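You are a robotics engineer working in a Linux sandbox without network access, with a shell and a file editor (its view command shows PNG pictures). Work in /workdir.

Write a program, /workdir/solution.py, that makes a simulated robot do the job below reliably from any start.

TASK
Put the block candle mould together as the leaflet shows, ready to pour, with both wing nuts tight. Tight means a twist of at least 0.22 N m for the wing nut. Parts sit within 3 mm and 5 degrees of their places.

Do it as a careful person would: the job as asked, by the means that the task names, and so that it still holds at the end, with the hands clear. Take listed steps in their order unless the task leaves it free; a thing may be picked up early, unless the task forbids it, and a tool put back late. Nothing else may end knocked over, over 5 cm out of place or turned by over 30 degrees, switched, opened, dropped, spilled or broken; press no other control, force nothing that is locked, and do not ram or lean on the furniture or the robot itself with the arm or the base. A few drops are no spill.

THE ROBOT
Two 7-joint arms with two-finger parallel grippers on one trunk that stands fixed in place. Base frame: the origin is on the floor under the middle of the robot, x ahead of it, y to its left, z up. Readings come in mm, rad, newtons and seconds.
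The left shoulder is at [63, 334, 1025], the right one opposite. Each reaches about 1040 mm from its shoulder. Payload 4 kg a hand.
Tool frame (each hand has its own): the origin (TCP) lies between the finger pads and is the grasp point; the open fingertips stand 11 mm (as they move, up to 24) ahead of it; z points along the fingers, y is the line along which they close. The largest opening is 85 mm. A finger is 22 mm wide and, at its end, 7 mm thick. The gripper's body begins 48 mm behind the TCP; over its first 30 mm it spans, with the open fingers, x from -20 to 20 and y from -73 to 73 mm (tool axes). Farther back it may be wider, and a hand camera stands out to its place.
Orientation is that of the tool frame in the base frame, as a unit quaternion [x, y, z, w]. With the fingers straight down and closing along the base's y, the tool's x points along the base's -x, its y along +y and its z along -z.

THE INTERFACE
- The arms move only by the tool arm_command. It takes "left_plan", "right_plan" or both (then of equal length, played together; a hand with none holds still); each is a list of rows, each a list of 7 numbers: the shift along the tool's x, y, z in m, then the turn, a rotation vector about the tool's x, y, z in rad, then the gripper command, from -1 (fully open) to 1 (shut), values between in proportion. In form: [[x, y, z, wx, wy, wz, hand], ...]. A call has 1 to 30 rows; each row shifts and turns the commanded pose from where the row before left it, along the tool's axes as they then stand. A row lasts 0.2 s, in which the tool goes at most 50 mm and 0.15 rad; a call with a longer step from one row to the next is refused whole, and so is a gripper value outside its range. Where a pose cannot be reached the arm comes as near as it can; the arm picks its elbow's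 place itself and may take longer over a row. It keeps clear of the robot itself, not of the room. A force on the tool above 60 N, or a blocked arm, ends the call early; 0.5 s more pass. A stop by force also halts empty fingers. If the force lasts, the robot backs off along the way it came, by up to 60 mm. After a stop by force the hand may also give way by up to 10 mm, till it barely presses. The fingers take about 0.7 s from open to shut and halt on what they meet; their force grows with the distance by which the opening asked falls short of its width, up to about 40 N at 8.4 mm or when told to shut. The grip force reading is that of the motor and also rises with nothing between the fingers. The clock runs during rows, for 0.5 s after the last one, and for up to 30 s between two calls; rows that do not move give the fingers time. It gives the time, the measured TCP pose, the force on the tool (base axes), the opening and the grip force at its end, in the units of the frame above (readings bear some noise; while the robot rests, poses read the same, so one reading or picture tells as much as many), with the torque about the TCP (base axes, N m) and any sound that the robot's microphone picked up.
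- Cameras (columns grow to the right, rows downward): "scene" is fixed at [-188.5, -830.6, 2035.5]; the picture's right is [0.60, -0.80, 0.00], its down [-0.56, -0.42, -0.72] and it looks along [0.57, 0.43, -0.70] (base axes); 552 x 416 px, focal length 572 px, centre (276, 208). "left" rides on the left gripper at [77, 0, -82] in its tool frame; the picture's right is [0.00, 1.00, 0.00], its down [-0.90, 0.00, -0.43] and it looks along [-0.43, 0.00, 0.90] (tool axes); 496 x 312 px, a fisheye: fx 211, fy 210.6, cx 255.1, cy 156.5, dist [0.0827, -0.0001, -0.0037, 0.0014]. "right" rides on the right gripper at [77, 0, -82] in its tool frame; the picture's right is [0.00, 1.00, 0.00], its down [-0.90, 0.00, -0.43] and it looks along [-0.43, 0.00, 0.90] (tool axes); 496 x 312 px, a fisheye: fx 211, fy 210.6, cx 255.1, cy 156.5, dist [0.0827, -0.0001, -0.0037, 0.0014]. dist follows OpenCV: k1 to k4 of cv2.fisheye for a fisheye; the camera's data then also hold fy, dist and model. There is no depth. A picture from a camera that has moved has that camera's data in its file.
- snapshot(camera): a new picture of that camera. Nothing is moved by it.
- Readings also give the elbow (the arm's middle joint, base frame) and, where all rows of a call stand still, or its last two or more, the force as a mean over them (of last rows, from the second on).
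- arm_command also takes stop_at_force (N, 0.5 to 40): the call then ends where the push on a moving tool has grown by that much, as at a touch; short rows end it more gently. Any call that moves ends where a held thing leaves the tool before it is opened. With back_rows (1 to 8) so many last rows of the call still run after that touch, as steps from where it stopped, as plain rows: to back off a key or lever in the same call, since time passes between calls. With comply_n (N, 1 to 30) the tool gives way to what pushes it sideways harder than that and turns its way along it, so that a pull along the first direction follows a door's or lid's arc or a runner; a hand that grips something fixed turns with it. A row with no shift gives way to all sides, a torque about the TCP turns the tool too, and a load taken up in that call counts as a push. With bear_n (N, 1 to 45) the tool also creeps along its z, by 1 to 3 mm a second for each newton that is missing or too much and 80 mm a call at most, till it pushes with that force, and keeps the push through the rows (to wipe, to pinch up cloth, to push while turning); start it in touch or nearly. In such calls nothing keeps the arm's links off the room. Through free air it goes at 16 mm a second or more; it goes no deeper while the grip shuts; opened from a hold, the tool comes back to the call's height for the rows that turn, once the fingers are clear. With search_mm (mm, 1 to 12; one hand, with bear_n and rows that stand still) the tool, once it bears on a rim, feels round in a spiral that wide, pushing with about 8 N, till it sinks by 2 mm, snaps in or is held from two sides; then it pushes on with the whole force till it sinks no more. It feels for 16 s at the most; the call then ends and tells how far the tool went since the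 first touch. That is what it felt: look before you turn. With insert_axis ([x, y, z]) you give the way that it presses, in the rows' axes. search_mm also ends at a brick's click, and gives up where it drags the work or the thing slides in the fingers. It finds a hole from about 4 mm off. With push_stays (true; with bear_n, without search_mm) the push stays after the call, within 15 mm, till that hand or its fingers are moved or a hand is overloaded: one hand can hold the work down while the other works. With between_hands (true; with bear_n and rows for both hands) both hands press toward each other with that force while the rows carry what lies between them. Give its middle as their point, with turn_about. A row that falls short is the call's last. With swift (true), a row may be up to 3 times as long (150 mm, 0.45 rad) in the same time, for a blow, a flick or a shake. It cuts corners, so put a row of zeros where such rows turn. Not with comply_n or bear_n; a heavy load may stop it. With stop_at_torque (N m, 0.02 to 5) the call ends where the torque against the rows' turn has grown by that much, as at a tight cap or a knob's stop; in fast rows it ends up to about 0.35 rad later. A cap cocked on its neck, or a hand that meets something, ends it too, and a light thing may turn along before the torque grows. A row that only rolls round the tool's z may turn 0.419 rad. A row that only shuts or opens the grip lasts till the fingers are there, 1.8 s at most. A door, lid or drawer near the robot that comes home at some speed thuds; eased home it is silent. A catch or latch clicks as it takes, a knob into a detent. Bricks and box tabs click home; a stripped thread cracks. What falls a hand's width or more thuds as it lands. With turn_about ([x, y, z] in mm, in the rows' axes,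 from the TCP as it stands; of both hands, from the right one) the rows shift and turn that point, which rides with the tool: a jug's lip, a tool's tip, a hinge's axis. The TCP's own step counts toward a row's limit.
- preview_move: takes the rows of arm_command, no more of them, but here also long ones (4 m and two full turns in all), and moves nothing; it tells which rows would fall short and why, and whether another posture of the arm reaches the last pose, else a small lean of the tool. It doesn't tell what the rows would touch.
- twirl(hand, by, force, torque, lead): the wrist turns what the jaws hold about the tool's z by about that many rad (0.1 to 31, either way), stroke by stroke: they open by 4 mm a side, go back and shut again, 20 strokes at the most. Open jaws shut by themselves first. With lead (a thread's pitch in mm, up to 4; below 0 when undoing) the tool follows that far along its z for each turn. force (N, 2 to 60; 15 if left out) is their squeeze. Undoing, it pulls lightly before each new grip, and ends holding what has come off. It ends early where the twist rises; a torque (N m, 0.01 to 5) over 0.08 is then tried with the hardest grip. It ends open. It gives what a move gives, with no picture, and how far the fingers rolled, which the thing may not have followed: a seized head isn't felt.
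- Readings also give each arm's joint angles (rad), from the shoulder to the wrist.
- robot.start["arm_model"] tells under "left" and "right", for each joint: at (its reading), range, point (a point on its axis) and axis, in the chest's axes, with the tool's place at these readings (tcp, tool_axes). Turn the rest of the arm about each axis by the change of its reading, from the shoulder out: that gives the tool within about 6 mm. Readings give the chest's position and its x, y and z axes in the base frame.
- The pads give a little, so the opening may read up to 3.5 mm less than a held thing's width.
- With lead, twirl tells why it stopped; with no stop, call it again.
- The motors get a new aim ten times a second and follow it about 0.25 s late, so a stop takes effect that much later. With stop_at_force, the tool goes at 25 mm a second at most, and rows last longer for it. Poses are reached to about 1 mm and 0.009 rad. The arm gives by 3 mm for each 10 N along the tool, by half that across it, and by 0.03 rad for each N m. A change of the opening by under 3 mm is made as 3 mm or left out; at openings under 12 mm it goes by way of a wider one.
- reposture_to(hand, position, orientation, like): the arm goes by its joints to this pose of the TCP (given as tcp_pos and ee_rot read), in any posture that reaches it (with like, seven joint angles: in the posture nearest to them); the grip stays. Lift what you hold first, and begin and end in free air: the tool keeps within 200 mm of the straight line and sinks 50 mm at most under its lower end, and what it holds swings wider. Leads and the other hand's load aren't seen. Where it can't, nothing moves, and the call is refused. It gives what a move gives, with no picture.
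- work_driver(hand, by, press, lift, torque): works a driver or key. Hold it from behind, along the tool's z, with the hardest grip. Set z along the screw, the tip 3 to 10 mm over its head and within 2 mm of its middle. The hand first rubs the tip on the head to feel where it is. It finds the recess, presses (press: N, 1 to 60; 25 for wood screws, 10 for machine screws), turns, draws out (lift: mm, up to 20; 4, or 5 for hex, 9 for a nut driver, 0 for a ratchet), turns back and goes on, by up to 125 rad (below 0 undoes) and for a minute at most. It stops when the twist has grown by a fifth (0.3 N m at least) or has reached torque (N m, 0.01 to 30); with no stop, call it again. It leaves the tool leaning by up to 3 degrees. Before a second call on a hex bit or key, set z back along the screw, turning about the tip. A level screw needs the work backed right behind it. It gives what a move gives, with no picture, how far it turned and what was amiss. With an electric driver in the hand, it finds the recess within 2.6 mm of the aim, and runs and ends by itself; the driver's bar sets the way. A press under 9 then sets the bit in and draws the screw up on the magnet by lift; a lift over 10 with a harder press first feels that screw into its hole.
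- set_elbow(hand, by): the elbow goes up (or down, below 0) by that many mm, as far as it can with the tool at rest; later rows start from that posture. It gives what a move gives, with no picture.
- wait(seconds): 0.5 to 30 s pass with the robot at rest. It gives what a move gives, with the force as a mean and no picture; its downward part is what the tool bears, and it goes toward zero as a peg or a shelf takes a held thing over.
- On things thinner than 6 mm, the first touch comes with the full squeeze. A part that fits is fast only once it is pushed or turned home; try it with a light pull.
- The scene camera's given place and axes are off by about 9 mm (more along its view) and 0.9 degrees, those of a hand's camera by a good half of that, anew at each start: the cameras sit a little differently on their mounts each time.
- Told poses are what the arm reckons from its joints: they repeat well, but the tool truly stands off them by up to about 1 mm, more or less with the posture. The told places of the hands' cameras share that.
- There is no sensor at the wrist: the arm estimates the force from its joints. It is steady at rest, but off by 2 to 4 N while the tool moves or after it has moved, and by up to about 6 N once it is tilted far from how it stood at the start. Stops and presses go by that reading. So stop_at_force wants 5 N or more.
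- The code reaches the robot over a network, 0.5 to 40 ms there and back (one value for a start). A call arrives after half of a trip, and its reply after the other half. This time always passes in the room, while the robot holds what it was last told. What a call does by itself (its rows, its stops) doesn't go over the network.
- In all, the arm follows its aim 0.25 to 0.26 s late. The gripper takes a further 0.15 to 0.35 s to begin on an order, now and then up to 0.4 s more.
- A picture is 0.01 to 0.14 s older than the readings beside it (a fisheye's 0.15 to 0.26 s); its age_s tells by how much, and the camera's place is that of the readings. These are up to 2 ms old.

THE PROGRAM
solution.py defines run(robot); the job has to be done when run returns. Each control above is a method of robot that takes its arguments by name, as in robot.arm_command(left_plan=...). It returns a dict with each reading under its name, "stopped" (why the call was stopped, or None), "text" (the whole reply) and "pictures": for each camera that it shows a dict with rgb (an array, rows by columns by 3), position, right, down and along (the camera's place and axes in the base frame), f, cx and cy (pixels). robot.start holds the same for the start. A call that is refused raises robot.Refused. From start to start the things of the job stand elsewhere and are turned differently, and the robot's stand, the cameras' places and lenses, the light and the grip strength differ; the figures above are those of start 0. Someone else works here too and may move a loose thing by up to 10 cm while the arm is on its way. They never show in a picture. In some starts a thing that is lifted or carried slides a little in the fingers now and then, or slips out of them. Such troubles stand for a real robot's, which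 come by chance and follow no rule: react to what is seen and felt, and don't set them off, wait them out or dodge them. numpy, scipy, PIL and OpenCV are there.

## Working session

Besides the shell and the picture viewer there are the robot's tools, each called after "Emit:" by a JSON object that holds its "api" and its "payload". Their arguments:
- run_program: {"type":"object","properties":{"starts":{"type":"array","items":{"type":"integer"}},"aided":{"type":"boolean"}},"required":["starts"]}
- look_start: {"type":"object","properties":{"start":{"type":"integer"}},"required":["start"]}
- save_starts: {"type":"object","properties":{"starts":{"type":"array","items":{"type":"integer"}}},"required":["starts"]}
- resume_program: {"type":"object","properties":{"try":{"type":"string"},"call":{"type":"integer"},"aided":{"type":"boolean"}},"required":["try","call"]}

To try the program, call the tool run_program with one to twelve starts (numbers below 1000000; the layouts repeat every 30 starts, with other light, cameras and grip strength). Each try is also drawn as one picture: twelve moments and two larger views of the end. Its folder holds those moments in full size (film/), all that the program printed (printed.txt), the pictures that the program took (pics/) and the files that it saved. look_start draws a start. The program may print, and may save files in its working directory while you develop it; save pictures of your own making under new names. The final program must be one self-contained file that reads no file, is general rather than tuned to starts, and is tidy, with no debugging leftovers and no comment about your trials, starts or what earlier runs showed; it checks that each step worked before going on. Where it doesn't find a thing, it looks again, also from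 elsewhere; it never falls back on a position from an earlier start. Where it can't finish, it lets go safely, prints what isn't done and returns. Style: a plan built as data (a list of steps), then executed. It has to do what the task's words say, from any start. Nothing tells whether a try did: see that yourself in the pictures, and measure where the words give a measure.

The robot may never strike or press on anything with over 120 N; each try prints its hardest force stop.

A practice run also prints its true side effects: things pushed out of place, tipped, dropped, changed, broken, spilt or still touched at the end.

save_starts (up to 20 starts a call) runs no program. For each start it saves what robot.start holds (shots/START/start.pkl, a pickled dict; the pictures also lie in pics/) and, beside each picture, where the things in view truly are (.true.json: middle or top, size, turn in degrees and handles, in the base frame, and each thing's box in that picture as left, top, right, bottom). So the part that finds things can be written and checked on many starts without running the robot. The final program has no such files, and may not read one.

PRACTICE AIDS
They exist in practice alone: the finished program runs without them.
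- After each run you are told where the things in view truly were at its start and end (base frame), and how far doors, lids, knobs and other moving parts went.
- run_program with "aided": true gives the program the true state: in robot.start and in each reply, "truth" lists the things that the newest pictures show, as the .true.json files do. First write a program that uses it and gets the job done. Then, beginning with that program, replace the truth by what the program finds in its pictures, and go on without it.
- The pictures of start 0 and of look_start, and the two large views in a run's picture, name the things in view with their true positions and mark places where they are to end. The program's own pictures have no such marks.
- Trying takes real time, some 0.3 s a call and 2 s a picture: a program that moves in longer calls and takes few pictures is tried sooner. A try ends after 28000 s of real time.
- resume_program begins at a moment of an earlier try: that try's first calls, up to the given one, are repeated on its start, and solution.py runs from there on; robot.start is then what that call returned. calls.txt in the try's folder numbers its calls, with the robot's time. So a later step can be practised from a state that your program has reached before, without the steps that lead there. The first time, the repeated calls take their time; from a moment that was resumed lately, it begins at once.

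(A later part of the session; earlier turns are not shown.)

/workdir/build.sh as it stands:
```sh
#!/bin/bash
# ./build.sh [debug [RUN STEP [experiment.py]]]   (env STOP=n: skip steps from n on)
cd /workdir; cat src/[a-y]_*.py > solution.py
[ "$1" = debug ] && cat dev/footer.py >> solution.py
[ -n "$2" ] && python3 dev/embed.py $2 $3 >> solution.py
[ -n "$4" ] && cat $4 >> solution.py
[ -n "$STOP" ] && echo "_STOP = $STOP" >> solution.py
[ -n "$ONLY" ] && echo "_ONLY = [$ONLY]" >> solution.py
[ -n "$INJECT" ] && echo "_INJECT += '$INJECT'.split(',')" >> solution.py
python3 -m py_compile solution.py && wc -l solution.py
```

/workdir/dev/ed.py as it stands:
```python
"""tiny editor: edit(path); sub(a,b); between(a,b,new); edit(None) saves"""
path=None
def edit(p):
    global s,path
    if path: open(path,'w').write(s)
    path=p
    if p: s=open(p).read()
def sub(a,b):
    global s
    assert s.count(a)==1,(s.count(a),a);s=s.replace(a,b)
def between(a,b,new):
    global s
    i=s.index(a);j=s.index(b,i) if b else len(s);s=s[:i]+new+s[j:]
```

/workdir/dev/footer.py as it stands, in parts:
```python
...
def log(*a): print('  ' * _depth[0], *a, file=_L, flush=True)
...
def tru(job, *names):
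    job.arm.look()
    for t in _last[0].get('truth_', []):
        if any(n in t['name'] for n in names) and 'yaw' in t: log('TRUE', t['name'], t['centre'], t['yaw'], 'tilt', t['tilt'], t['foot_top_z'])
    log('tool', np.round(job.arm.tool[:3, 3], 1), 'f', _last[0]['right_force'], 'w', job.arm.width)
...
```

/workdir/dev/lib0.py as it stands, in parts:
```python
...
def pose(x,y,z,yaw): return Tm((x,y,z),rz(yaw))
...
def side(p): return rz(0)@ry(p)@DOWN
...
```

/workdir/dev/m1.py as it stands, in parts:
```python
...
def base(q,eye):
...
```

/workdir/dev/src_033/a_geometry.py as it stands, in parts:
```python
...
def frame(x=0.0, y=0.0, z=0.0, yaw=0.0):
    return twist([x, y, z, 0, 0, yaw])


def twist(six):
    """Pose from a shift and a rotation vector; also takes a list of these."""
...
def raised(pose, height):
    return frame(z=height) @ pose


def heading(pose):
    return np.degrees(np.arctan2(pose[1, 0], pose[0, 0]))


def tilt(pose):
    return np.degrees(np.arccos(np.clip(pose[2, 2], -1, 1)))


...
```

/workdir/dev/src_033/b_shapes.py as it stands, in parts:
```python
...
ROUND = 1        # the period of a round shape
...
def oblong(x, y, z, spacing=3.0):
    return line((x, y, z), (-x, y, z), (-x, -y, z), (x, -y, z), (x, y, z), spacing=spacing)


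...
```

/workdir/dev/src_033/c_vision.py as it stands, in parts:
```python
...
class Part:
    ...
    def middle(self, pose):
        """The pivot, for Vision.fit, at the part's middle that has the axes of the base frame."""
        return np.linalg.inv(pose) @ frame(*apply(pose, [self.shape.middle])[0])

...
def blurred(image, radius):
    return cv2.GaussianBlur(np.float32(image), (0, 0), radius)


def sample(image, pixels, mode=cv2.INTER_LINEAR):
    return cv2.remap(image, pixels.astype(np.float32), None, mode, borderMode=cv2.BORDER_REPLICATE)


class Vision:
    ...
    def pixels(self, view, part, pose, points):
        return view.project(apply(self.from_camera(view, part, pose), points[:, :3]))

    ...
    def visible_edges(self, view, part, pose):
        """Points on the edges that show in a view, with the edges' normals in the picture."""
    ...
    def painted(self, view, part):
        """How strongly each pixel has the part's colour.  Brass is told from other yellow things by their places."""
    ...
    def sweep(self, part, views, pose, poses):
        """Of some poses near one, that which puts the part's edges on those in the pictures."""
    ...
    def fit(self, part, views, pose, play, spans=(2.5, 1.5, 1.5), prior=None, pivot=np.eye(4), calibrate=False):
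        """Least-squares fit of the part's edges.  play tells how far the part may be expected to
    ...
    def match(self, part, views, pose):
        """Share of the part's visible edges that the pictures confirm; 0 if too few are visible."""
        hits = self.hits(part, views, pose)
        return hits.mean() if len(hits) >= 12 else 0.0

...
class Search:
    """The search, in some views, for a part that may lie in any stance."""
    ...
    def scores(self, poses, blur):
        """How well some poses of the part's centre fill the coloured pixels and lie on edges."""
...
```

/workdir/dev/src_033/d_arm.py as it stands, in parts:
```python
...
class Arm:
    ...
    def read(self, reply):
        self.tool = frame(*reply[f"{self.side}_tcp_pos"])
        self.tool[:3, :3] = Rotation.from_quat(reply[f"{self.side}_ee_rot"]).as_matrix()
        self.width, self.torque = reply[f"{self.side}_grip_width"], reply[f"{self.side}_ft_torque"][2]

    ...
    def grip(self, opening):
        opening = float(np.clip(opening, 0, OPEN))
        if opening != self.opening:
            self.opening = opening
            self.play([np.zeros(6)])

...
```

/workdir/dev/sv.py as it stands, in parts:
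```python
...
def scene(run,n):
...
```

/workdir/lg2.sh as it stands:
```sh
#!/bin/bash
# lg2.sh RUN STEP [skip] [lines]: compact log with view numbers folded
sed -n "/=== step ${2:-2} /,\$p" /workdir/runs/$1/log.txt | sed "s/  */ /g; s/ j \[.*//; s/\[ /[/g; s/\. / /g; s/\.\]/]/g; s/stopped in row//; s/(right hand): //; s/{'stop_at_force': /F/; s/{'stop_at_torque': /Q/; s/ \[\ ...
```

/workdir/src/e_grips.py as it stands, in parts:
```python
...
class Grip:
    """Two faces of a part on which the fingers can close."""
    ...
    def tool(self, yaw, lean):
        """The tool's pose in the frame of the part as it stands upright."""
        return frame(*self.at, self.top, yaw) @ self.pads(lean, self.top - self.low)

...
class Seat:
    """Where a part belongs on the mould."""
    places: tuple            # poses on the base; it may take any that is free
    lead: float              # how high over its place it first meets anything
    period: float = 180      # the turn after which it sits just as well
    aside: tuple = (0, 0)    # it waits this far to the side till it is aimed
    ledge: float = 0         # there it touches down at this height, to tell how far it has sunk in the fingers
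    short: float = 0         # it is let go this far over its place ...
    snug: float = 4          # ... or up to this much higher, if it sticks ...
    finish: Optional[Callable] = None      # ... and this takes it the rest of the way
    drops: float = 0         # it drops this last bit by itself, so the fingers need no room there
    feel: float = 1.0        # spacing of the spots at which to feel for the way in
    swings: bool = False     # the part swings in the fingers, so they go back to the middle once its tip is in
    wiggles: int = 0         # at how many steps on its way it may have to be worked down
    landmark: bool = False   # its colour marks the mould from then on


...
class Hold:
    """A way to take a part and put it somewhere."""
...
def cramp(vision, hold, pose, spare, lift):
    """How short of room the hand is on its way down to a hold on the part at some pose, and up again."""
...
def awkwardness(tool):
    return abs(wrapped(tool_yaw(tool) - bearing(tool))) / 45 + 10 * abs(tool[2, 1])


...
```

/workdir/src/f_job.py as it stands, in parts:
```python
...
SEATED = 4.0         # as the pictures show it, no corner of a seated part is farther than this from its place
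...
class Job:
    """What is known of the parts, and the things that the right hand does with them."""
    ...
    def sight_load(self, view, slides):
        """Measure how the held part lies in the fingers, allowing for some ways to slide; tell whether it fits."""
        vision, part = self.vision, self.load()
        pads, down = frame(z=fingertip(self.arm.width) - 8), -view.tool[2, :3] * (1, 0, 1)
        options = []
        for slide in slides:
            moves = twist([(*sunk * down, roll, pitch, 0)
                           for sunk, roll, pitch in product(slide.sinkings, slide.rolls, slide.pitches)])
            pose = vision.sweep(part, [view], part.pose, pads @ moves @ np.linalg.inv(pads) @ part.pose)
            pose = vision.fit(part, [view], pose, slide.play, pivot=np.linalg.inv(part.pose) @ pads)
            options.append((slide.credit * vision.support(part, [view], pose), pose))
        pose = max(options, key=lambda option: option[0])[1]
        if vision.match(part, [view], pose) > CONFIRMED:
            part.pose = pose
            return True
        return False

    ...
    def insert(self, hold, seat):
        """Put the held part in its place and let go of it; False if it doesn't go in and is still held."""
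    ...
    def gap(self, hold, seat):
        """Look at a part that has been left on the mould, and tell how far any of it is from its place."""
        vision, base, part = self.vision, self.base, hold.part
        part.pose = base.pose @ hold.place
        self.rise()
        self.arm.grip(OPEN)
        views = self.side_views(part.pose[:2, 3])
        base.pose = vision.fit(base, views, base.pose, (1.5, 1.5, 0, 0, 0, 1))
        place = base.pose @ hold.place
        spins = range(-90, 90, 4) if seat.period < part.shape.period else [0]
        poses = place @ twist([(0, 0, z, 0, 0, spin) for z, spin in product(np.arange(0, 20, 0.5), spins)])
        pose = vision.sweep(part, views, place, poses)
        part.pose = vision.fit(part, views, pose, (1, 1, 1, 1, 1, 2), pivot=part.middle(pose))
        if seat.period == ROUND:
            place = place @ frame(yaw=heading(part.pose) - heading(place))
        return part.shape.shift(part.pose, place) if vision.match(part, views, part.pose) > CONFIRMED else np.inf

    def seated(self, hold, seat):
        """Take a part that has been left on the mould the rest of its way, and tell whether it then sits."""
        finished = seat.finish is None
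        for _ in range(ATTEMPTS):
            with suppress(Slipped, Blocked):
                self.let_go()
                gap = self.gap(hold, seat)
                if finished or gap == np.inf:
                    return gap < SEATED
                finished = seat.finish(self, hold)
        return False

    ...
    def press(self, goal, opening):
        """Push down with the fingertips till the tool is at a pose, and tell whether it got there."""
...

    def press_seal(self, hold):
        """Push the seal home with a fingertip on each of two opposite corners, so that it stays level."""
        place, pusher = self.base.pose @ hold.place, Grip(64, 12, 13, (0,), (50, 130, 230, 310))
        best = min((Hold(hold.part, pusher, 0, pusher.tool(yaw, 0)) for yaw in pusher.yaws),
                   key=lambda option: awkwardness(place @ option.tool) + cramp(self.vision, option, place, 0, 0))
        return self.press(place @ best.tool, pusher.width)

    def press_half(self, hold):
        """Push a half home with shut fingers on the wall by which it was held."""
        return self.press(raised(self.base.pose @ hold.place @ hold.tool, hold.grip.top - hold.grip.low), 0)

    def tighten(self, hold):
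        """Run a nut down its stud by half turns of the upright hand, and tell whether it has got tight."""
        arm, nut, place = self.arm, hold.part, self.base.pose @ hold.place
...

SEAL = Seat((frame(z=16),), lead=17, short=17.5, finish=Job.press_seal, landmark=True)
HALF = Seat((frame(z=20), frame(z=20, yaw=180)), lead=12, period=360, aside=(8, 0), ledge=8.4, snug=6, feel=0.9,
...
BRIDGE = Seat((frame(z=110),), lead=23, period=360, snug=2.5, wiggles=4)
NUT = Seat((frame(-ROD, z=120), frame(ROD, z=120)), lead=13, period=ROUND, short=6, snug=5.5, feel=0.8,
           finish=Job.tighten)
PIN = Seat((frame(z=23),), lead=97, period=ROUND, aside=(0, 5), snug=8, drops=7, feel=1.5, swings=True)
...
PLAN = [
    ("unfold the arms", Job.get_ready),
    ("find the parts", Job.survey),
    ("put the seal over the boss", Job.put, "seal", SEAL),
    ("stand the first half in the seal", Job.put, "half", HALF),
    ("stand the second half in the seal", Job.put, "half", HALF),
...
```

```bash
cd /workdir && ./lg2.sh 034_start59 4 1 70 | cut -c1-160
```

```text
 === step 4 call 149 t245.2
 >put half
 >take half w2.8 at(21.6, 0) lean40 c10.6
 v27 >locate half
 at [677.81 144.47 900 117.11 0 ] TRUE [679.69 145.42 900 118 ] tilt 0
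 v28 = True [678.03 144.51 900 117.63 0 ] w 3.0 TRUE [679.69 145.42 900 118 ] tilt 0
 >aim half w2.8 at(21.6, 0) lean40 c10.6
 play {} [660.1 159.2 1141.2] yaw28 w 0.0  12 the held ['heard: thud'] SLIP half moved [1 -0 137]
 !! Slipped the part slipped out of the fingers
 !! Slipped the part slipped out of the fingers
 >let_go half 0
 >locate half
 v29 v30 v31 v32 >reposture
 !! Blocked the arm can't get where it has to go
 !! Blocked the arm can't get where it has to go
 >take half w2.8 at(21.6, 0) lean40 c10.6
 v33 >locate half
 at [576.86 254.92 900 21.92 0 ] TRUE [594.66 297.21 895 -68 ] tilt 94
 = False [576.86 254.92 900 21.92 0 ] w 85.1 TRUE [594.66 297.21 895 -68 ] tilt 94
 >take half w2.8 at(10, 16.6) lean40 c21.3
 v34 >locate half
 v35 v36 v37 v38 >reposture
 !! Blocked the arm can't get where it has to go
 !! Blocked the arm can't get where it has to go
 !! Blocked the arm can't get where it has to go
 !! Blocked the arm can't get where it has to go
 >take half w2.8 at(10, 16.6) lean40 c21.3
 v39 >locate half
 v40 v41 v42 v43 >reposture
 !! Blocked the arm can't get where it has to go
 !! Blocked the arm can't get where it has to go
 !! Blocked the arm can't get where it has to go
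 !! Blocked the arm can't get where it has to go
 >take half w2.8 at(10, 16.6) lean40 c21.3
 v44 >locate half
 v45 v46 v47 v48 >reposture
 !! Blocked the arm can't get where it has to go
 !! Blocked the arm can't get where it has to go
 !! Blocked the arm can't get where it has to go
 !! Blocked the arm can't get where it has to go
 >take half w2.8 at(10, 16.6) lean40 c21.3
 v49 >locate half
 v50 v51 v52 v53 >reposture
 !! Blocked the arm can't get where it has to go
 !! Blocked the arm can't get where it has to go
 !! Blocked the arm can't get where it has to go
 !! Blocked the arm can't get where it has to go
 >take half w2.8 at(10, 16.6) lean40 c21.3
 v54 >locate half
 v55 v56 v57 v58 >reposture
 !! Blocked the arm can't get where it has to go
 !! Blocked the arm can't get where it has to go
 !! Blocked the arm can't get where it has to go
 !! Blocked the arm can't get where it has to go
 >take half w2.8 at(10, 16.6) lean40 c21.3
 v59 >locate half
 v60 v61 v62 v63 >reposture
 !! Blocked the arm can't get where it has to go
 !! Blocked the arm can't get where it has to go
 !! Blocked the arm can't get where it has to go
 !! Blocked the arm can't get where it has to go
 >take half w2.8 at(10, 16.6) lean40 c21.3
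 v64 >locate half
 v65 v66 v67 v68 >reposture
 !! Blocked the arm can't get where it has to go
 !! Blocked the arm can't get where it has to go
 !! Blocked the arm can't get where it has to go
 !! Blocked the arm can't get where it has to go
 >take half w2.8 at(10, 16.6) lean40 c21.3
 v69 >locate half
```

```bash
cd /workdir && sed -n '/=== step 2 /,$p' runs/034_start50/log.txt | grep -n 'play\|press' | cut -c1-260 | head; python3 dev/sv.py 034_start50 15 16 17 18 -p seal -f 3 -s 130,110 -n 4
```

```text
32:     >press_seal seal w54.5 at(0, -7) lean40 c9.0 [call 70 t117.0]
33:       >press   [call 70 t117.0]
34:         play {'stop_at_force': 40} [ 630.9 -210.5  934.3] yaw-26 f [-0.1, 4.9, 8.9] T -0.17 w 71.4 stopped in row 9 (right hand): the held  []
35:         play {} [ 621.3 -230.1  974.3] yaw-28 f [-0.8, 0.7, -0.6] T -0.22 w 63.5 stopped in row 3 (right hand): the held  []
```

View /workdir/view/a.png

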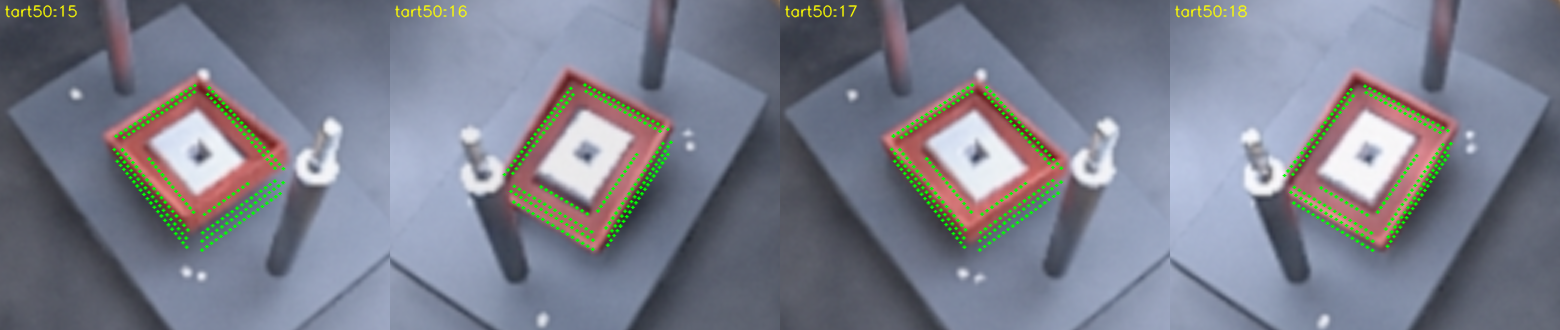

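```bash
cd /workdir && for d in runs/03[014]_*; do echo -n "${d#runs/} "; sed -n '/=== step 2 /,/=== step 3 /p' $d/log.txt | grep -E '>take|^ *gap|play.*force.: 40' | sed -E 's/.*>take seal (w[0-9.]+).*(lean[0-9]+).*/\1 \2/; s/ *gap ([0-9.inf]+) \[([^]]*)\].*TRUE \[ *[-0-9.]+ +[-0-9.]+ +([-0-9.]+).*tilt ([0-9]+)/G\1 z\3 t\4/; s/.*play.* (yaw[-0-9]+) f \[[^,]*, [^,]*, ([^]]*)\].* w ([0-9.]+) .*/P \1 f\2 w\3/' | tr '\n' '|' | cut -c1-200; echo; done
```

```text
030_start11 w54.5 lean40|G14.8 z929. t2|G1.8 z916. t0|

030_start12 w54.5 lean40|G13.7 z930. t0|G2.2 z916. t0|

030_start13 w54.5 lean40|G14.5 z930. t0|G2.3 z916. t0|

030_start15 w54.5 lean40|G13.5 z930. t1|G1.9 z916. t0|

030_start16 w54.5 lean40|G15.1 z930. t1|G2.2 z916. t0|

030_start17 w54.5 lean40|G11.1 z930. t1|G2.5 z916. t0|

030_start19 w54.5 lean40|G14.0 z930. t0|G2.2 z916. t0|

030_start20 w54.5 lean40|G13.7 z930. t0|G2.0 z916. t0|

030_start22 w45 lean40|w54.5 lean40|G12.0 z930. t0|G2.9 z916. t0|

030_start29 w45 lean0|G12.8 z929. t1|G1.6 z916. t0|

030_start5 w54.5 lean40|G15.1 z930. t0|G2.4 z916. t0|

030_start9 w54.5 lean40|G14.1 z930. t0|G2.1 z916. t0|

031_start0 w54.5 lean35|G15.1 z930. t0|G2.0 z916. t0|

031_start1 w54.5 lean40|G14.1 z930. t0|G2.6 z916. t0|

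031_start12 w54.5 lean40|G15.0 z930. t0|G2.5 z916. t0|

031_start14 w45 lean0|G14.9 z930. t0|G3.1 z916. t0|

031_start18 w45 lean0|w54.5 lean40|G14.1 z930. t0|G2.4 z916. t0|

031_start2 w54.5 lean35|w45 lean0|G14.8 z930. t0|G1.8 z916. t0|

031_start25 w54.5 lean40|G14.1 z930. t0|G2.0 z916. t0|

031_start29 w45 lean0|G13.3 z930. t1|G1.2 z916. t0|

031_start3 w54.5 lean40|G15.9 z929. t1|G2.8 z916. t0|

031_start9 w54.5 lean40|G14.9 z930. t1|G1.4 z916. t0|

034_start32 w54.5 lean35|G14.8 z929. t2|G2.0 z916. t0|

034_start35 w54.5 lean40|G16.2 z929. t2|G1.7 z916. t0|

034_start39 w54.5 lean40|G14.7 z930. t0|G3.1 z916. t0|

034_start41 w54.5 lean40|G15.1 z929. t1|G2.6 z916. t0|

034_start42 w54.5 lean40|G14.9 z930. t0|G2.1 z916. t0|

034_start43 w54.5 lean40|G16.1 z930. t0|G2.3 z916. t0|

034_start47 w54.5 lean40|G9.3 z929. t1|G2.8 z916. t0|

034_start48 w45 lean0|G12.0 z930. t1|G1.5 z916. t0|

034_start49 w54.5 lean40|G15.4 z929. t2|G2.7 z916. t0|

034_start50 w54.5 lean40|G9.4 z916. t18|P yaw-26 f8.9 w71.4|G7.7 z916. t12|w45 lean2|

034_start52 w45 lean40|w54.5 lean40|G15.3 z929. t1|G2.0 z916. t0|

034_start59 w45 lean0|G14.8 z929. t2|P yaw23 f3.0 w64.4|G2.2 z916. t0|
```

```bash
cd /workdir && cat dev/sv.py | head -40; cat dev/embed.py; cat dev/off.py | head -40
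```

```text
"""show saved views with overlays: sv.py run n1 n2 ... [-p names] [-f zoom] [-s w,h] [-raw]"""
import sys;sys.path.insert(0,'/workdir/dev')
from off import *
def scene(run,n):
    v=loadview(f'/workdir/runs/{run}/v{int(n):03d}.pkl');K=kit();parts=[]
    for name,pose,held,sh in v.d['parts']:
        p=[k for k in K if k.name==name][0];K.remove(p);p.pose,p.held=pose,held
        tints=tuple(t and globals()[t] for t in sh['tints']) if 'tints' in sh else p.shape.tints
        if 'tints' not in sh and name=='base':
            left=[q[0] for q in v.d['parts']]
            for st in PLAN[2:]:
                if len(st)>2 and len(tints)<len(sh['solids']): tints+=[k for k in kit() if k.name==st[2]][0].shape.tints
        if 'tints' in sh or name!='pin': p.shape=replace(p.shape,edges=sh['edges'],solids=sh['solids'],tints=tints[:len(sh['solids'])])
        parts.append(p)
    V=Vision(parts);V.mount=v.d['mount'];return V,v
if __name__=='__main__':
    a=sys.argv[1:];opt={}
    for k in ('-p','-f','-s','-c','-n'):
        if k in a: i=a.index(k);opt[k]=a[i+1];del a[i:i+2]
    raw='-raw' in a;a=[x for x in a if x!='-raw'];ims=[];run=a[0]
    for n in a[1:]:
        if '_' in n: run=n;continue
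        V,v=scene(run,n);f=float(opt.get('-f',1));size=eval(opt.get('-s','496,312'))
        items=[(p,p.pose) for nm in opt.get('-p','').split(',') if nm for p in V.parts if p.name.startswith(nm) and p.pose is not None]
        items.sort(key=lambda i:(not i[0].held,np.hypot(*(i[1]-v.tool)[:2,3])))
        c=eval(opt['-c']) if '-c' in opt else None
        if items and c is None:
            px=V.pixels(v,*items[0],items[0][0].shape.edges);c=(px.min(0)+px.max(0))/2
        ims.append(draw(V,v,[] if raw else items,f,size,c if c is not None else (248,156),f'{run[-6:]}:{n}'))
    cv2.imwrite('/workdir/view/a.png',grid(ims,int(opt.get('-n',max(1,int(1500//ims[0].shape[1]))))))
import sys,pickle,numpy as np
def plain(x):
    if isinstance(x,np.ndarray): return np.round(x,6).tolist()
    if isinstance(x,dict): return {k:plain(v) for k,v in x.items()}
    if isinstance(x,(list,tuple)): return [plain(v) for v in x]
    return float(x) if isinstance(x,np.floating) else x
d=pickle.load(open(f'/workdir/runs/{sys.argv[1]}/state{sys.argv[2]}.pkl','rb'))
print('_RESUME =',repr(plain(d)));print('resume at call',d['call'],file=sys.stderr)
"""offline access to the program's modules"""
import glob,pickle,sys,types,numpy as np,cv2
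np.set_printoptions(suppress=True,precision=2,linewidth=200)
code=''.join(open(f).read() for f in sorted(glob.glob('/workdir/src/[a-y]_*.py')))
S=types.ModuleType('sol');sys.modules['sol']=S;exec(compile(code,'sol','exec'),S.__dict__)
globals().update({k:v for k,v in S.__dict__.items() if not k.startswith('__')})
def loadview(f):
    d=pickle.load(open(f,'rb'));T=np.eye(4);T[:3,:3]=d['R'];T[:3,3]=d['p'];v=View(d['pic'],T,d['w']);v.truth=d.get('truth');v.name=f;v.d=d;return v
def gam(im,g=.75): return (255*(np.clip(im,0,255)/255.)**g).astype(np.uint8)
def grid(ims,n):
    ims=list(ims)
    while len(ims)%n: ims.append(np.zeros_like(ims[0]))
    return np.vstack([np.hstack(ims[i:i+n]) for i in range(0,len(ims),n)])
def draw(V,v,items,f=4,size=(100,100),centre=None,txt=''):
    """items: (part,pose) pairs"""
    im=gam(cv2.resize(v.image[...,::-1],None,fx=f,fy=f,interpolation=cv2.INTER_CUBIC));c=None
    for k,(part,pose) in enumerate(items):
        P,n=V.visible_edges(v,part,pose);uv=v.project(apply(V.from_camera(v,part,pose),P))
        if c is None: a=v.project(apply(V.from_camera(v,part,pose),part.shape.edges[:,:3]));c=(a.min(0)+a.max(0))/2
        for p in uv: cv2.circle(im,tuple(np.int32(np.round(((p+.5)*f-.5)*16))),18,[(0,255,0),(0,0,255),(255,0,255),(255,255,0)][k%4],-1,cv2.LINE_AA,4)
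    if centre is not None: c=centre
    x=int(np.clip(c[0]-size[0]/2,0,496-size[0]));y=int(np.clip(c[1]-size[1]/2,0,312-size[1]))
    im=im[int(y*f):int(y*f)+int(size[1]*f),int(x*f):int(x*f)+int(size[0]*f)].copy();cv2.putText(im,txt,(4,16),0,.5,(0,255,255),1,cv2.LINE_AA);return im

def tpose(t):
    n=t['name'];P=frame(t['centre'][0],t['centre'][1],t['foot_top_z'][0],t['yaw'])
    if 'half' in n: P=P@frame(-14.25)
    if 'leaflet' in n: P=P@frame(0,-96)
    return P
def truths(views):
    T={}
    for v in views:
        for t in v.truth:
            if 'yaw' not in t: continue
            L=T.setdefault(t['name'],[])
            if not any(np.hypot(*(np.array(t['centre'][:2])-u['centre'][:2]))<15 for u in L): L.append(t)
    return T
def err(part,pose,T,name):
    ds=[difference(tpose(t),pose) for t in T[name]];d=min(ds,key=lambda d:np.hypot(*d[:2]))
    if part.shape.period: 
```

```bash
cd /workdir && cat > /tmp/e.py <<'EOF'
from ed import *
edit('src/e_grips.py')
sub('''    landmark: bool = False ''','''    skews: tuple = ()        # rotation vectors by which it may come to sit otherwise than in its place
    landmark: bool = False ''')
edit('src/f_job.py')
sub('''        spins = range(-90, 90, 4) if seat.period < part.shape.period else [0]
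        poses = place @ twist([(0, 0, z, 0, 0, spin) for z, spin in product(np.arange(0, 20, 0.5), spins)])
''','''        poses = place @ twist([(0, 0, z, *skew) for z in np.arange(0, 20, 0.5) for skew in [(0, 0, 0), *seat.skews]])
''')
sub('''                if finished or gap == np.inf:
                    return gap < SEATED''','''                if seat.finish is None or gap == np.inf or finished and gap < SEATED:
                    return gap < SEATED''')
sub('''        finished = seat.finish is None
''','''        finished = False
''')
between('''    def press_seal(self, hold):''','''    def press_half(''','''    def press_seal(self, hold):
        """Push the seal home with a fingertip on each of two opposite corners; if it is cocked, on its high side."""
        seal, place = hold.part, self.base.pose @ hold.place
        pushers = [Grip(64, 12, 13, (0,), (50, 130, 230, 310))]
        if tilt(seal.pose) > 7:
            pushers = [Grip(0, 12, 13, (0,), tuple(range(0, 360, 30)), (x, y))
                       for x, y in ((0, 24), (0, -24), *product((27, -27), (22, -22)))]
        best = min((Hold(seal, pusher, 0, pusher.tool(yaw, 0)) for pusher in pushers for yaw in pusher.yaws),
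                   key=lambda option: awkwardness(place @ option.tool) + cramp(self.vision, option, place, 0, 0)
                   - seal.pose[2, :2] @ option.grip.at)
        return self.press(place @ best.tool, best.grip.width)

''')
sub('''short=17.5, finish=Job.press_seal, landmark=True)''','''short=17.5, finish=Job.press_seal, landmark=True,
            skews=tuple((x, y, 0) for x, y in product((-18, -13, -8, 0, 8, 13, 18), (-14, -8, 0, 8, 14))))''')
sub('''feel=0.8,
           finish=Job.tighten)''','''feel=0.8,
           finish=Job.tighten, skews=tuple((0, 0, spin) for spin in range(-90, 90, 4)))''')
edit(None)
EOF
PYTHONPATH=dev python3 /tmp/e.py && cat > dev/t29.py <<'EOF'
"""replay gap(): t29.py PATTERN name"""
import sys,re;sys.path.insert(0,'/workdir/dev')
from sv import *
from multiprocessing import Pool
name=sys.argv[2];seat=[s[3] for s in PLAN if len(s)>2 and s[2]==name][0]
def one(job):
    run,n,old=job;V,v=scene(run,n);views=[scene(run,n-1)[1],v];base=V.parts[0]
    part=min((p for p in V.parts if p.name==name),key=lambda p:np.hypot(*(p.pose-base.pose)[:2,3]))
    j=Job.__new__(Job);j.vision=V;j.base=base;j.rise=lambda:0;j.side_views=lambda p:views;j.arm=types.SimpleNamespace(grip=lambda w:0)
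    h=Hold(part,None,0,None,np.linalg.inv(base.pose)@part.pose);g=j.gap(h,seat)
    return '%s %d g%.1f z%.1f t%.0f m%.2f | %s'%(run,n,g,part.pose[2,3],tilt(part.pose),V.match(part,views,part.pose),old)
jobs=[]
for f in sorted(glob.glob(f'runs/{sys.argv[1]}/log.txt')):
    L=open(f).read();run=f.split('/')[1]
    jobs+=[(run,int(m[1]),'was %s m%s true z%s t%s'%m.groups()[1:]) for m in re.finditer(r'>gap '+name+r'.*\n.*\n\s*view (\d+).*\n\s*gap (\S+).* m([\d.]+) TRUE \[ *\S+ +\S+ +(\d+).*tilt (\d+)',L)]
if __name__=='__main__':
    cv2.setNumThreads(1)
    for r in Pool(2).imap(one,jobs): print(r,flush=True)
EOF
export OMP_NUM_THREADS=1 OPENBLAS_NUM_THREADS=1; python3 dev/t29.py '03[014]_*' seal > /tmp/o; grep start50 /tmp/o; awk '{t=substr($5,2)+0; g=substr($3,2)+0; if (t>3 || ($0~/z916 t0/ && g>3.2)) print}' /tmp/o; wc -l /tmp/o
```

```text
034_start50 16 g20.0 z925.1 t17 m0.70 | was 9.4 m0.62 true z916 t18
034_start50 18 g15.5 z922.1 t14 m0.71 | was 7.7 m0.65 true z916 t12
030_start11 16 g16.9 z929.7 t5 m0.69 | was 14.8 m0.64 true z929 t2
030_start12 17 g16.2 z927.2 t10 m0.49 | was 13.7 m0.67 true z930 t0
030_start12 19 g12.7 z918.1 t15 m0.67 | was 2.2 m0.81 true z916 t0
030_start13 16 g23.4 z932.1 t11 m0.68 | was 14.5 m0.74 true z930 t0
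030_start13 18 g9.7 z917.6 t14 m0.70 | was 2.3 m0.85 true z916 t0
030_start15 16 g15.3 z929.5 t4 m0.84 | was 13.5 m0.78 true z930 t1
030_start15 18 g9.4 z916.9 t15 m0.75 | was 1.9 m0.89 true z916 t0
030_start16 17 g23.4 z932.5 t10 m0.78 | was 15.1 m0.85 true z930 t1
030_start16 19 g10.3 z919.0 t13 m0.76 | was 2.2 m0.86 true z916 t0
030_start17 18 g10.1 z917.9 t14 m0.67 | was 2.5 m0.88 true z916 t0
030_start19 16 g16.5 z930.3 t4 m0.75 | was 14.0 m0.79 true z930 t0
030_start19 18 g11.9 z918.3 t14 m0.69 | was 2.2 m0.89 true z916 t0
030_start22 27 g11.1 z918.8 t14 m0.59 | was 2.9 m0.61 true z916 t0
030_start29 37 g14.8 z928.8 t4 m0.58 | was 12.8 m0.61 true z929 t1
030_start29 39 g9.8 z916.2 t14 m0.50 | was 1.6 m0.57 true z916 t0
030_start5 16 g16.1 z929.2 t5 m0.59 | was 15.1 m0.67 true z930 t0
030_start5 18 g10.7 z918.0 t15 m0.63 | was 2.4 m0.81 true z916 t0
030_start9 16 g22.9 z931.0 t12 m0.63 | was 14.1 m0.63 true z930 t0
030_start9 18 g9.2 z916.5 t14 m0.68 | was 2.1 m0.78 true z916 t0
031_start0 18 g10.9 z918.4 t15 m0.68 | was 2.0 m0.78 true z916 t0
031_start1 16 g16.6 z929.6 t6 m0.67 | was 14.1 m0.62 true z930 t0
031_start1 18 g10.2 z917.0 t15 m0.69 | was 2.6 m0.78 true z916 t0
031_start12 17 g17.1 z931.0 t4 m0.62 | was 15.0 m0.68 true z930 t0
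031_start12 19 g10.2 z917.9 t14 m0.69 | was 2.5 m0.78 true z916 t0
031_start14 16 g15.6 z929.2 t5 m0.71 | was 14.9 m0.75 true z930 t0
031_start18 24 g23.9 z929.6 t16 m0.70 | was 14.1 m0.72 true z930 t0
031_start18 26 g9.5 z917.0 t14 m0.72 | was 2.4 m0.81 true z916 t0
031_start2 24 g17.1 z928.9 t8 m0.62 | was 14.8 m0.52 true z930 t0
031_start2 26 g10.2 z918.0 t15 m0.63 | was 1.8 m0.74 true z916 t0
031_start25 17 g16.2 z930.3 t4 m0.75 | was 14.1 m0.75 true z930 t0
031_start25 19 g9.7 z917.0 t15 m0.69 | was 2.0 m0.80 true z916 t0
031_start29 18 g5.0 z916.4 t7 m0.55 | was 1.2 m0.62 true z916 t0
031_start3 16 g25.3 z930.6 t16 m0.71 | was 15.9 m0.80 true z929 t1
031_start3 18 g10.3 z917.6 t15 m0.74 | was 2.8 m0.85 true z916 t0
031_start9 16 g16.3 z930.3 t4 m0.74 | was 14.9 m0.77 true z930 t1
031_start9 18 g8.9 z916.6 t14 m0.67 | was 1.4 m0.77 true z916 t0
034_start32 16 g16.4 z929.2 t5 m0.70 | was 14.8 m0.70 true z929 t2
034_start35 16 g24.2 z930.8 t15 m0.63 | was 16.2 m0.76 true z929 t2
034_start39 16 g16.3 z930.1 t5 m0.70 | was 14.7 m0.75 true z930 t0
034_start39 18 g11.1 z918.5 t14 m0.73 | was 3.1 m0.87 true z916 t0
034_start41 18 g10.1 z917.3 t15 m0.77 | was 2.6 m0.88 true z916 t0
034_start42 16 g24.7 z930.7 t15 m0.75 | was 14.9 m0.78 true z930 t0
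034_start42 18 g13.0 z918.1 t16 m0.68 | was 2.1 m0.84 true z916 t0
034_start43 16 g23.8 z933.2 t10 m0.73 | was 16.1 m0.82 true z930 t0
034_start43 18 g3.6 z915.7 t6 m0.79 | was 2.3 m0.84 true z916 t0
034_start47 16 g21.9 z931.9 t9 m0.71 | was 9.3 m0.66 true z929 t1
034_start47 18 g15.2 z919.7 t17 m0.69 | was 2.8 m0.80 true z916 t0
034_start48 16 g22.7 z930.4 t12 m0.62 | was 12.0 m0.66 true z930 t1
034_start48 18 g6.9 z917.8 t8 m0.72 | was 1.5 m0.80 true z916 t0
034_start49 16 g22.0 z931.8 t9 m0.63 | was 15.4 m0.75 true z929 t2
034_start49 18 g8.0 z919.1 t8 m0.72 | was 2.7 m0.83 true z916 t0
034_start50 16 g20.0 z925.1 t17 m0.70 | was 9.4 m0.62 true z916 t18
034_start50 18 g15.5 z922.1 t14 m0.71 | was 7.7 m0.65 true z916 t12
034_start52 27 g6.6 z917.9 t8 m0.71 | was 2.0 m0.80 true z916 t0
034_start59 18 g8.1 z919.2 t8 m0.77 | was 2.2 m0.76 true z916 t0
68 /tmp/o
```

```bash
cd /workdir && cat > dev/t30.py <<'EOF'
"""seal tilt from the colour silhouette: t30.py PATTERN"""
import sys,re;sys.path.insert(0,'/workdir/dev')
from sv import *
from multiprocessing import Pool
name='seal'
def one(job):
    run,n,old=job;V,v=scene(run,n);views=[scene(run,n-1)[1],v];base=V.parts[0]
    part=[p for p in V.parts if p.name==name][0]
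    base.pose=V.fit(base,views,base.pose,(1.5,1.5,0,0,0,1));place=base.pose@frame(z=16)
    tw=np.array([(0,0,z,x,y,0) for z in np.arange(0,18,1.) for x in range(-20,21,2) for y in range(-16,17,2)]);poses=place@twist(tw)
    P=np.vstack([oblong(32,27,z)[:,:3] for z in (0,11.6)]);out=[]
    tot=0
    for view in views:
        c=blurred(V.painted(view,part),0.7);c=np.tanh(c/0.15);gx,gy=(cv2.Sobel(c,-1,k,1-k,scale=1/8) for k in (1,0))
        pts,nr=V.visible_edges(view,part,place@frame(z=8));keep=np.abs(pts[:,:2]).max(1)>26;keep&=(np.abs(pts[:,0])>31)|(np.abs(pts[:,1])>26);pts,nr=pts[keep],nr[keep]
        px=V.pixels(view,part,poses,pts);tot=tot+np.abs(sample(gx,px)*nr[:,0]+sample(gy,px)*nr[:,1]).sum(1)
    out.append(tw[tot.argmax()][2:5])
    S=Search(V,part,views);out.append(tw[S.scores(poses@S.centre,0.6).argmax()][2:5])
    return '%s %d %s %s | %s'%(run,n,*out,old)
jobs=[]
for f in sorted(glob.glob(f'runs/{sys.argv[1]}/log.txt')):
    L=open(f).read();run=f.split('/')[1]
    jobs+=[(run,int(m[1]),'z%s t%s'%m.groups()[3:]) for m in re.finditer(r'>gap '+name+r'.*\n.*\n\s*view (\d+).*\n\s*gap (\S+).* m([\d.]+) TRUE \[ *\S+ +\S+ +(\d+).*tilt (\d+)',L)]
if __name__=='__main__':
    cv2.setNumThreads(1)
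    for r in Pool(2).imap(one,jobs): print(r,flush=True)
EOF
export OMP_NUM_THREADS=1 OPENBLAS_NUM_THREADS=1; python3 dev/t30.py '034_*' | sed 's/  */ /g; s/\. / /g; s/\.\]/]/g'
```

```text
034_start32 16 [11 14 12] [15 10 6] | z929 t2
034_start32 18 [ 0 10 6] [4 6 6] | z916 t0
034_start35 16 [14 16 12] [15 12 6] | z929 t2
034_start35 18 [ 0 12 6] [4 6 6] | z916 t0
034_start39 16 [14 16 -4] [16 10 4] | z930 t0
034_start39 18 [ 2 14 -6] [5 6 2] | z916 t0
034_start41 16 [15 12 -8] [17 8 2] | z929 t1
034_start41 18 [ 1 10 -6] [5 2 2] | z916 t0
034_start42 16 [15 16 -6] [15 8 2] | z930 t0
034_start42 18 [ 1 12 -4] [3 6 2] | z916 t0
034_start43 16 [15 18 -4] [16 10 4] | z930 t0
034_start43 18 [ 0 16 -4] [4 8 4] | z916 t0
034_start47 16 [14 18 -2] [15 10 6] | z929 t1
034_start47 18 [ 1 14 -2] [4 8 4] | z916 t0
034_start48 16 [14 14 6] [16 12 2] | z930 t1
034_start48 18 [ 0 12 2] [5 4 4] | z916 t0
034_start49 16 [16 16 -2] [17 8 6] | z929 t2
034_start49 18 [ 2 12 -2] [4 4 2] | z916 t0
034_start50 16 [ 11 10 -16] [ 9 0 -16] | z916 t18
034_start50 18 [ 7 12 -14] [10 10 -6] | z916 t12
034_start52 25 [15 18 -2] [16 10 6] | z929 t1
034_start52 27 [ 1 12 -2] [4 6 4] | z916 t0
034_start59 16 [17 14 0] [16 2 4] | z929 t2
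034_start59 18 [ 3 10 -4] [5 6 2] | z916 t0
```

```bash
cd /workdir && cat > /tmp/e.py <<'EOF'
from ed import *
edit('src/f_job.py')
sub('''skews=tuple((x, y, 0) for x, y in product((-18, -13, -8, 0, 8, 13, 18), (-14, -8, 0, 8, 14))))''','''skews=tuple((0, pitch, 0) for pitch in (-20, -16, -12, 12, 16, 20)))''')
edit(None)
EOF
PYTHONPATH=dev python3 /tmp/e.py; export OMP_NUM_THREADS=1 OPENBLAS_NUM_THREADS=1; python3 dev/t29.py '03[014]_*' seal > /tmp/o; awk '{t=substr($5,2)+0; g=substr($3,2)+0; if (t>4 || ($0~/z916 t0/ && g>3.2)) print}' /tmp/o
cat > dev/x8.py <<'EOF'
def _EXP(job):
    seal=[p for p in job.vision.parts if p.name=='seal'][0]
    hold=Hold(seal,seal.grips[0],0,seal.grips[0].tool(90,40),frame(z=16))
    job.seated(hold,PLAN[2][3]); tru(job,'seal','base')
EOF
./build.sh debug 034_start50 2 dev/x8.py; grep -n 'press_seal' runs/034_start50/log.txt; sed -n '64,72p' runs/034_start50/calls.txt | cut -c1-100
```

```text
030_start12 19 g10.2 z917.2 t15 m0.69 | was 2.2 m0.81 true z916 t0
030_start13 18 g8.5 z917.9 t11 m0.72 | was 2.3 m0.85 true z916 t0
030_start15 18 g9.8 z916.9 t15 m0.77 | was 1.9 m0.89 true z916 t0
030_start16 19 g8.7 z918.8 t10 m0.79 | was 2.2 m0.86 true z916 t0
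030_start17 18 g8.8 z917.4 t13 m0.69 | was 2.5 m0.88 true z916 t0
030_start19 18 g8.6 z917.8 t11 m0.76 | was 2.2 m0.89 true z916 t0
030_start22 27 g11.6 z919.0 t15 m0.58 | was 2.9 m0.61 true z916 t0
030_start29 39 g8.2 z916.0 t13 m0.56 | was 1.6 m0.57 true z916 t0
030_start5 18 g11.6 z918.5 t16 m0.64 | was 2.4 m0.81 true z916 t0
030_start9 18 g9.4 z916.5 t15 m0.67 | was 2.1 m0.78 true z916 t0
031_start0 18 g11.9 z918.6 t16 m0.67 | was 2.0 m0.78 true z916 t0
031_start1 18 g10.9 z917.4 t16 m0.69 | was 2.6 m0.78 true z916 t0
031_start12 19 g10.6 z918.0 t15 m0.68 | was 2.5 m0.78 true z916 t0
031_start14 18 g8.8 z918.6 t10 m0.75 | was 3.1 m0.83 true z916 t0
031_start18 26 g9.7 z916.9 t15 m0.74 | was 2.4 m0.81 true z916 t0
031_start2 26 g9.9 z919.1 t12 m0.66 | was 1.8 m0.74 true z916 t0
031_start25 19 g10.3 z917.1 t16 m0.67 | was 2.0 m0.80 true z916 t0
031_start29 18 g8.5 z917.6 t11 m0.56 | was 1.2 m0.62 true z916 t0
031_start3 18 g11.1 z917.8 t16 m0.75 | was 2.8 m0.85 true z916 t0
031_start9 18 g8.1 z917.6 t11 m0.70 | was 1.4 m0.77 true z916 t0
034_start39 18 g11.5 z918.6 t15 m0.77 | was 3.1 m0.87 true z916 t0
034_start41 18 g10.9 z917.6 t16 m0.77 | was 2.6 m0.88 true z916 t0
034_start42 16 g22.6 z930.3 t14 m0.77 | was 14.9 m0.78 true z930 t0
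034_start42 18 g10.5 z917.5 t15 m0.75 | was 2.1 m0.84 true z916 t0
034_start43 18 g9.4 z918.5 t11 m0.70 | was 2.3 m0.84 true z916 t0
034_start47 18 g8.8 z918.4 t11 m0.73 | was 2.8 m0.80 true z916 t0
034_start48 16 g21.5 z929.7 t14 m0.65 | was 12.0 m0.66 true z930 t1
034_start48 18 g8.1 z917.6 t11 m0.69 | was 1.5 m0.80 true z916 t0
034_start49 18 g9.1 z918.9 t10 m0.71 | was 2.7 m0.83 true z916 t0
034_start50 16 g20.6 z925.5 t19 m0.70 | was 9.4 m0.62 true z916 t18
034_start50 18 g16.1 z925.2 t12 m0.80 | was 7.7 m0.65 true z916 t12
034_start52 27 g8.0 z917.8 t11 m0.69 | was 2.0 m0.80 true z916 t0
034_start59 18 g9.3 z918.6 t12 m0.72 | was 2.2 m0.76 true z916 t0
1826 solution.py
72:     >press_seal seal w54.5 at(0, -7) lean40 c9.0 [call 70 t117.0]
64 107.0 s arm_command
65 109.7 s arm_command
66 110.8 s wait
67 110.8 s snapshot
68 116.0 s arm_command
69 117.0 s wait
70 117.0 s snapshot
71 118.4 s arm_command
72 120.7 s arm_commandresume at call 34
```

```bash
cd /workdir && cat > /tmp/e.py <<'EOF'
from ed import *
edit('src/f_job.py')
between('''        poses = place @ twist([(0, 0, z, *skew) for z in''','''        if seat.period == ROUND:
            place = place @ frame(yaw=heading(part.pose) - heading(place))''','''        options = []
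        for skews in filter(None, ([(0, 0, 0)], seat.skews)):
            poses = place @ twist([(0, 0, z, *skew) for z, skew in product(np.arange(0, 20, 0.5), skews)])
            pose = vision.sweep(part, views, place, poses)
            options.append(vision.fit(part, views, pose, (1, 1, 1, 1, 1, 2), pivot=part.middle(pose)))
        part.pose = max(options, key=lambda pose: vision.match(part, views, pose) - tilt(pose) / 400)
''')
edit(None)
EOF
PYTHONPATH=dev python3 /tmp/e.py; export OMP_NUM_THREADS=1 OPENBLAS_NUM_THREADS=1; python3 dev/t29.py '03[014]_*' seal > /tmp/o; awk '{t=substr($5,2)+0; g=substr($3,2)+0; if (t>4 || ($0~/z916 t0/ && g>3.2)) print}' /tmp/o; ./build.sh debug 034_start50 2 dev/x8.py
```

```text
030_start9 16 g20.6 z928.9 t14 m0.67 | was 14.1 m0.63 true z930 t0
031_start1 16 g19.8 z929.4 t11 m0.65 | was 14.1 m0.62 true z930 t0
031_start2 24 g21.0 z929.8 t13 m0.55 | was 14.8 m0.52 true z930 t0
031_start29 16 g21.9 z929.8 t14 m0.59 | was 13.3 m0.56 true z930 t1
034_start47 16 g20.6 z929.7 t12 m0.69 | was 9.3 m0.66 true z929 t1
034_start50 16 g20.6 z925.5 t19 m0.70 | was 9.4 m0.62 true z916 t18
034_start50 18 g16.1 z925.2 t12 m0.80 | was 7.7 m0.65 true z916 t12
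1829 solution.pyresume at call 34
```

Emit:
{"api": "resume_program", "payload": {"try": "034_start50", "call": 70, "aided": true}}

```text
start 50: the program ran to its end; ended at 260 s after 84 calls; force stops 2, the hardest at 62 N; side effects: none; picture: runs/035_start50/film.png
truly, at the start (base frame, mm): mould base middle [622.0, -227.0, 967.0], turned -77.0 degrees; mould seal middle [677.0, -28.0, 906.0], turned -86.0 degrees; mould half middle [671.0, 50.0, 945.0], turned -110.0 degrees; mould half middle [639.0, 150.0, 945.0], turned 68.0 degrees; wide clamp band middle [560.0, -18.0, 907.0], turned -100.0 degrees; narrow clamp band middle [536.0, 126.0, 907.0], turned -76.0 degrees; mould bridge middle [570.0, -477.0, 921.0], turned -101.0 degrees; wick pin middle [717.0, -456.0, 968.0], turned -101.0 degrees; filling funnel middle [700.0, -544.0, 963.0], turned -101.0 degrees; wing nut middle [643.0, -445.0, 918.0], turned -109.0 degrees; wing nut middle [625.0, -534.0, 918.0], turned -93.0 degrees; fittings rack middle [639.0, -491.0, 922.0], turned -101.0 degrees
truly, at the end (base frame, mm): mould base middle [622.0, -227.0, 967.0], turned -77.0 degrees; mould seal middle [622.0, -226.0, 922.0], turned -77.0 degrees; mould half middle [671.0, 50.0, 945.0], turned -110.0 degrees; mould half middle [639.0, 150.0, 945.0], turned 68.0 degrees; wide clamp band middle [560.0, -18.0, 907.0], turned -100.0 degrees; narrow clamp band middle [536.0, 126.0, 907.0], turned -76.0 degrees; mould bridge middle [570.0, -477.0, 921.0], turned -101.0 degrees; wick pin middle [717.0, -456.0, 968.0], turned -101.0 degrees; filling funnel middle [700.0, -544.0, 963.0], turned -101.0 degrees; wing nut middle [643.0, -445.0, 918.0], turned -109.0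 degrees; wing nut middle [625.0, -534.0, 918.0], turned -93.0 degrees; top black chest drawer middle [649.0, -190.0, 765.0], slid to 0.0 (shut 0.0, open 353.0); leaflet middle [825.0, 84.0, 1033.0], turned -88.0 degrees; fittings rack middle [639.0, -491.0, 922.0], turned -101.0 degrees
truly, parts that move: top black chest drawer slides from 0 (shut) to 353 (open) mm: 0 at the start, 0 to 0 on the way, 0 at the end; second black chest drawer slides from 0 (shut) to 353 (open) mm: 0 at the start, 0 to 0 on the way, 0 at the end
```

```bash
cd /workdir && grep -v 'view' runs/035_start50/log.txt | sed 's/  */ /g' | cut -c1-220
```

```text
 === step 2 call 34 t117.0
 >seated seal w54.5 at(0, -7) lean40 c0.0 [call 34 t117.0]
 >gap seal w54.5 at(0, -7) lean40 c0.0 [call 35 t117.8]
 gap 20.9 [ -1.18 -0.54 9.39 -2.29 -18.5 -0.26] [ 621.54 -225.5 925.39 -77.33 18.64] m0.70 TRUE [ 622. -223. 916. -77.] tilt 18
 >press_seal seal w54.5 at(0, -7) lean40 c0.0 [call 42 t131.2]
 >press [call 42 t131.2]
 play {'stop_at_force': 40} [ 606.9 -258.1 954.5] yaw-18 f [-4.6, 0.6, 5.1] T -0.15 w 0.0 stopped in row 6 (right hand): the force []
 = False
 = False
 >gap seal w54.5 at(0, -7) lean40 c0.0 [call 59 t159.9]
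 gap 21.7 [ 0.59 0.18 11.54 4.64 14.94 -0.43] [ 622.39 -227.06 927.54 -77.29 15.64] m0.79 TRUE [ 623. -229. 916. -77.] tilt 15
 >press_seal seal w54.5 at(0, -7) lean40 c0.0 [call 67 t174.4]
 >press [call 67 t174.4]
 play {'stop_at_force': 40} [ 638.3 -195.7 953.2] yaw-18 f [-3.1, 0.9, 4.2] T -0.11 w 0.0 stopped in row 4 (right hand): the force []
 = True
 = True
 >gap seal w54.5 at(0, -7) lean40 c0.0 [call 84 t203.3]
 gap 14.7 [ -0.16 0.24 7.78 -1.2 -11.04 -2.86] [ 622.27 -226.32 923.78 -80.24 11.11] m0.68 TRUE [ 622. -226. 916. -77.] tilt 13
 >press_seal seal w54.5 at(0, -7) lean40 c0.0 [call 92 t217.3]
 >press [call 92 t217.3]
 = True
 = True
 >gap seal w54.5 at(0, -7) lean40 c0.0 [call 108 t244.3]
 gap 1.8 [-0.43 0.33 0.72 1.36 -0.27 0.69] [ 622.48 -226.05 916.72 -76.74 1.38] m0.82 TRUE [ 622. -226. 916. -77.] tilt 0
 = True
 TRUE mould base [622.0, -227.0, 967.0] -77.0 tilt 0 [900.0, 1033.0]
 TRUE mould seal [622.0, -226.0, 922.0] -77.0 tilt 0 [916.0, 928.0]
 tool [ 529.4 -134.8 1070.9] f [0.4, 1.0, 0.0] w 85.1
```

```bash
cd /workdir && cat > /tmp/e.py <<'EOF'
from ed import *
edit('src/e_grips.py')
sub('''    skews: tuple = ()        # rotation vectors by which it may come to sit otherwise than in its place''',
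'''    skews: tuple = ()        # shifts and turns by which it may be left off its place, other than straight up''')
edit('src/f_job.py')
sub('''        for skews in filter(None, ([(0, 0, 0)], seat.skews)):
            poses = place @ twist([(0, 0, z, *skew) for z, skew in product(np.arange(0, 20, 0.5), skews)])
            pose = vision.sweep(part, views, place, poses)
''','''        for skews in filter(None, ([(0, 0, z / 2, 0, 0, 0) for z in range(40)], seat.skews)):
            pose = vision.sweep(part, views, place, place @ twist(skews))
''')
sub('''skews=tuple((0, pitch, 0) for pitch in (-20, -16, -12, 12, 16, 20)))''','''skews=tuple((0, 0, 1 + 0.55 * abs(pitch), 0, pitch, 0) for pitch in range(-20, 21) if abs(pitch) > 9))''')
sub('''skews=tuple((0, 0, spin) for spin in range(-90, 90, 4)))''','''skews=tuple((0, 0, z / 2, 0, 0, spin) for z in range(40) for spin in range(-90, 90, 4)))''')
between('''    def press_seal(self, hold):''','''    def press_half(''','''    def press_seal(self, hold):
        """Push the seal home with a fingertip on each of two opposite corners; if it is cocked, only push it level."""
        seal, place = hold.part, self.base.pose @ hold.place
        pushers = [Grip(64, 12, 13, (0,), (50, 130, 230, 310))]
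        if tilt(seal.pose) > 8:
            place = raised(place, (seal.pose - place)[2, 3] + 2)
            pushers = [Grip(0, 12, 13, (0,), tuple(range(0, 360, 30)), at) for at in product((27, -27), (22, -22))]
        best = min((Hold(seal, pusher, 0, pusher.tool(yaw, 0)) for pusher in pushers for yaw in pusher.yaws),
                   key=lambda option: awkwardness(place @ option.tool) + cramp(self.vision, option, place, 0, 0)
                   - seal.pose[2, :2] @ option.grip.at)
        return self.press(place @ best.tool, best.grip.width)

''')
edit(None)
EOF
PYTHONPATH=dev python3 /tmp/e.py; export OMP_NUM_THREADS=1 OPENBLAS_NUM_THREADS=1; python3 dev/t29.py '03[0145]_*' seal > /tmp/o; awk '{t=substr($5,2)+0; g=substr($3,2)+0; if (t>4 || ($0~/z916 t0/ && g>3.2) || $0~/start50/) print}' /tmp/o; ./build.sh debug 034_start50 2 dev/x8.py
```

```text
031_start29 16 g18.2 z925.0 t15 m0.60 | was 13.3 m0.56 true z930 t1
034_start50 16 g21.6 z927.0 t18 m0.72 | was 9.4 m0.62 true z916 t18
034_start50 18 g16.2 z925.2 t12 m0.81 | was 7.7 m0.65 true z916 t12
035_start50 2 g22.5 z927.7 t18 m0.70 | was 20.9 m0.70 true z916 t18
035_start50 4 g21.5 z927.3 t16 m0.77 | was 21.7 m0.79 true z916 t15
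035_start50 6 g14.6 z923.2 t13 m0.66 | was 14.7 m0.68 true z916 t13
035_start50 8 g1.8 z916.7 t1 m0.82 | was 1.8 m0.82 true z916 t0
1828 solution.pyresume at call 34
```

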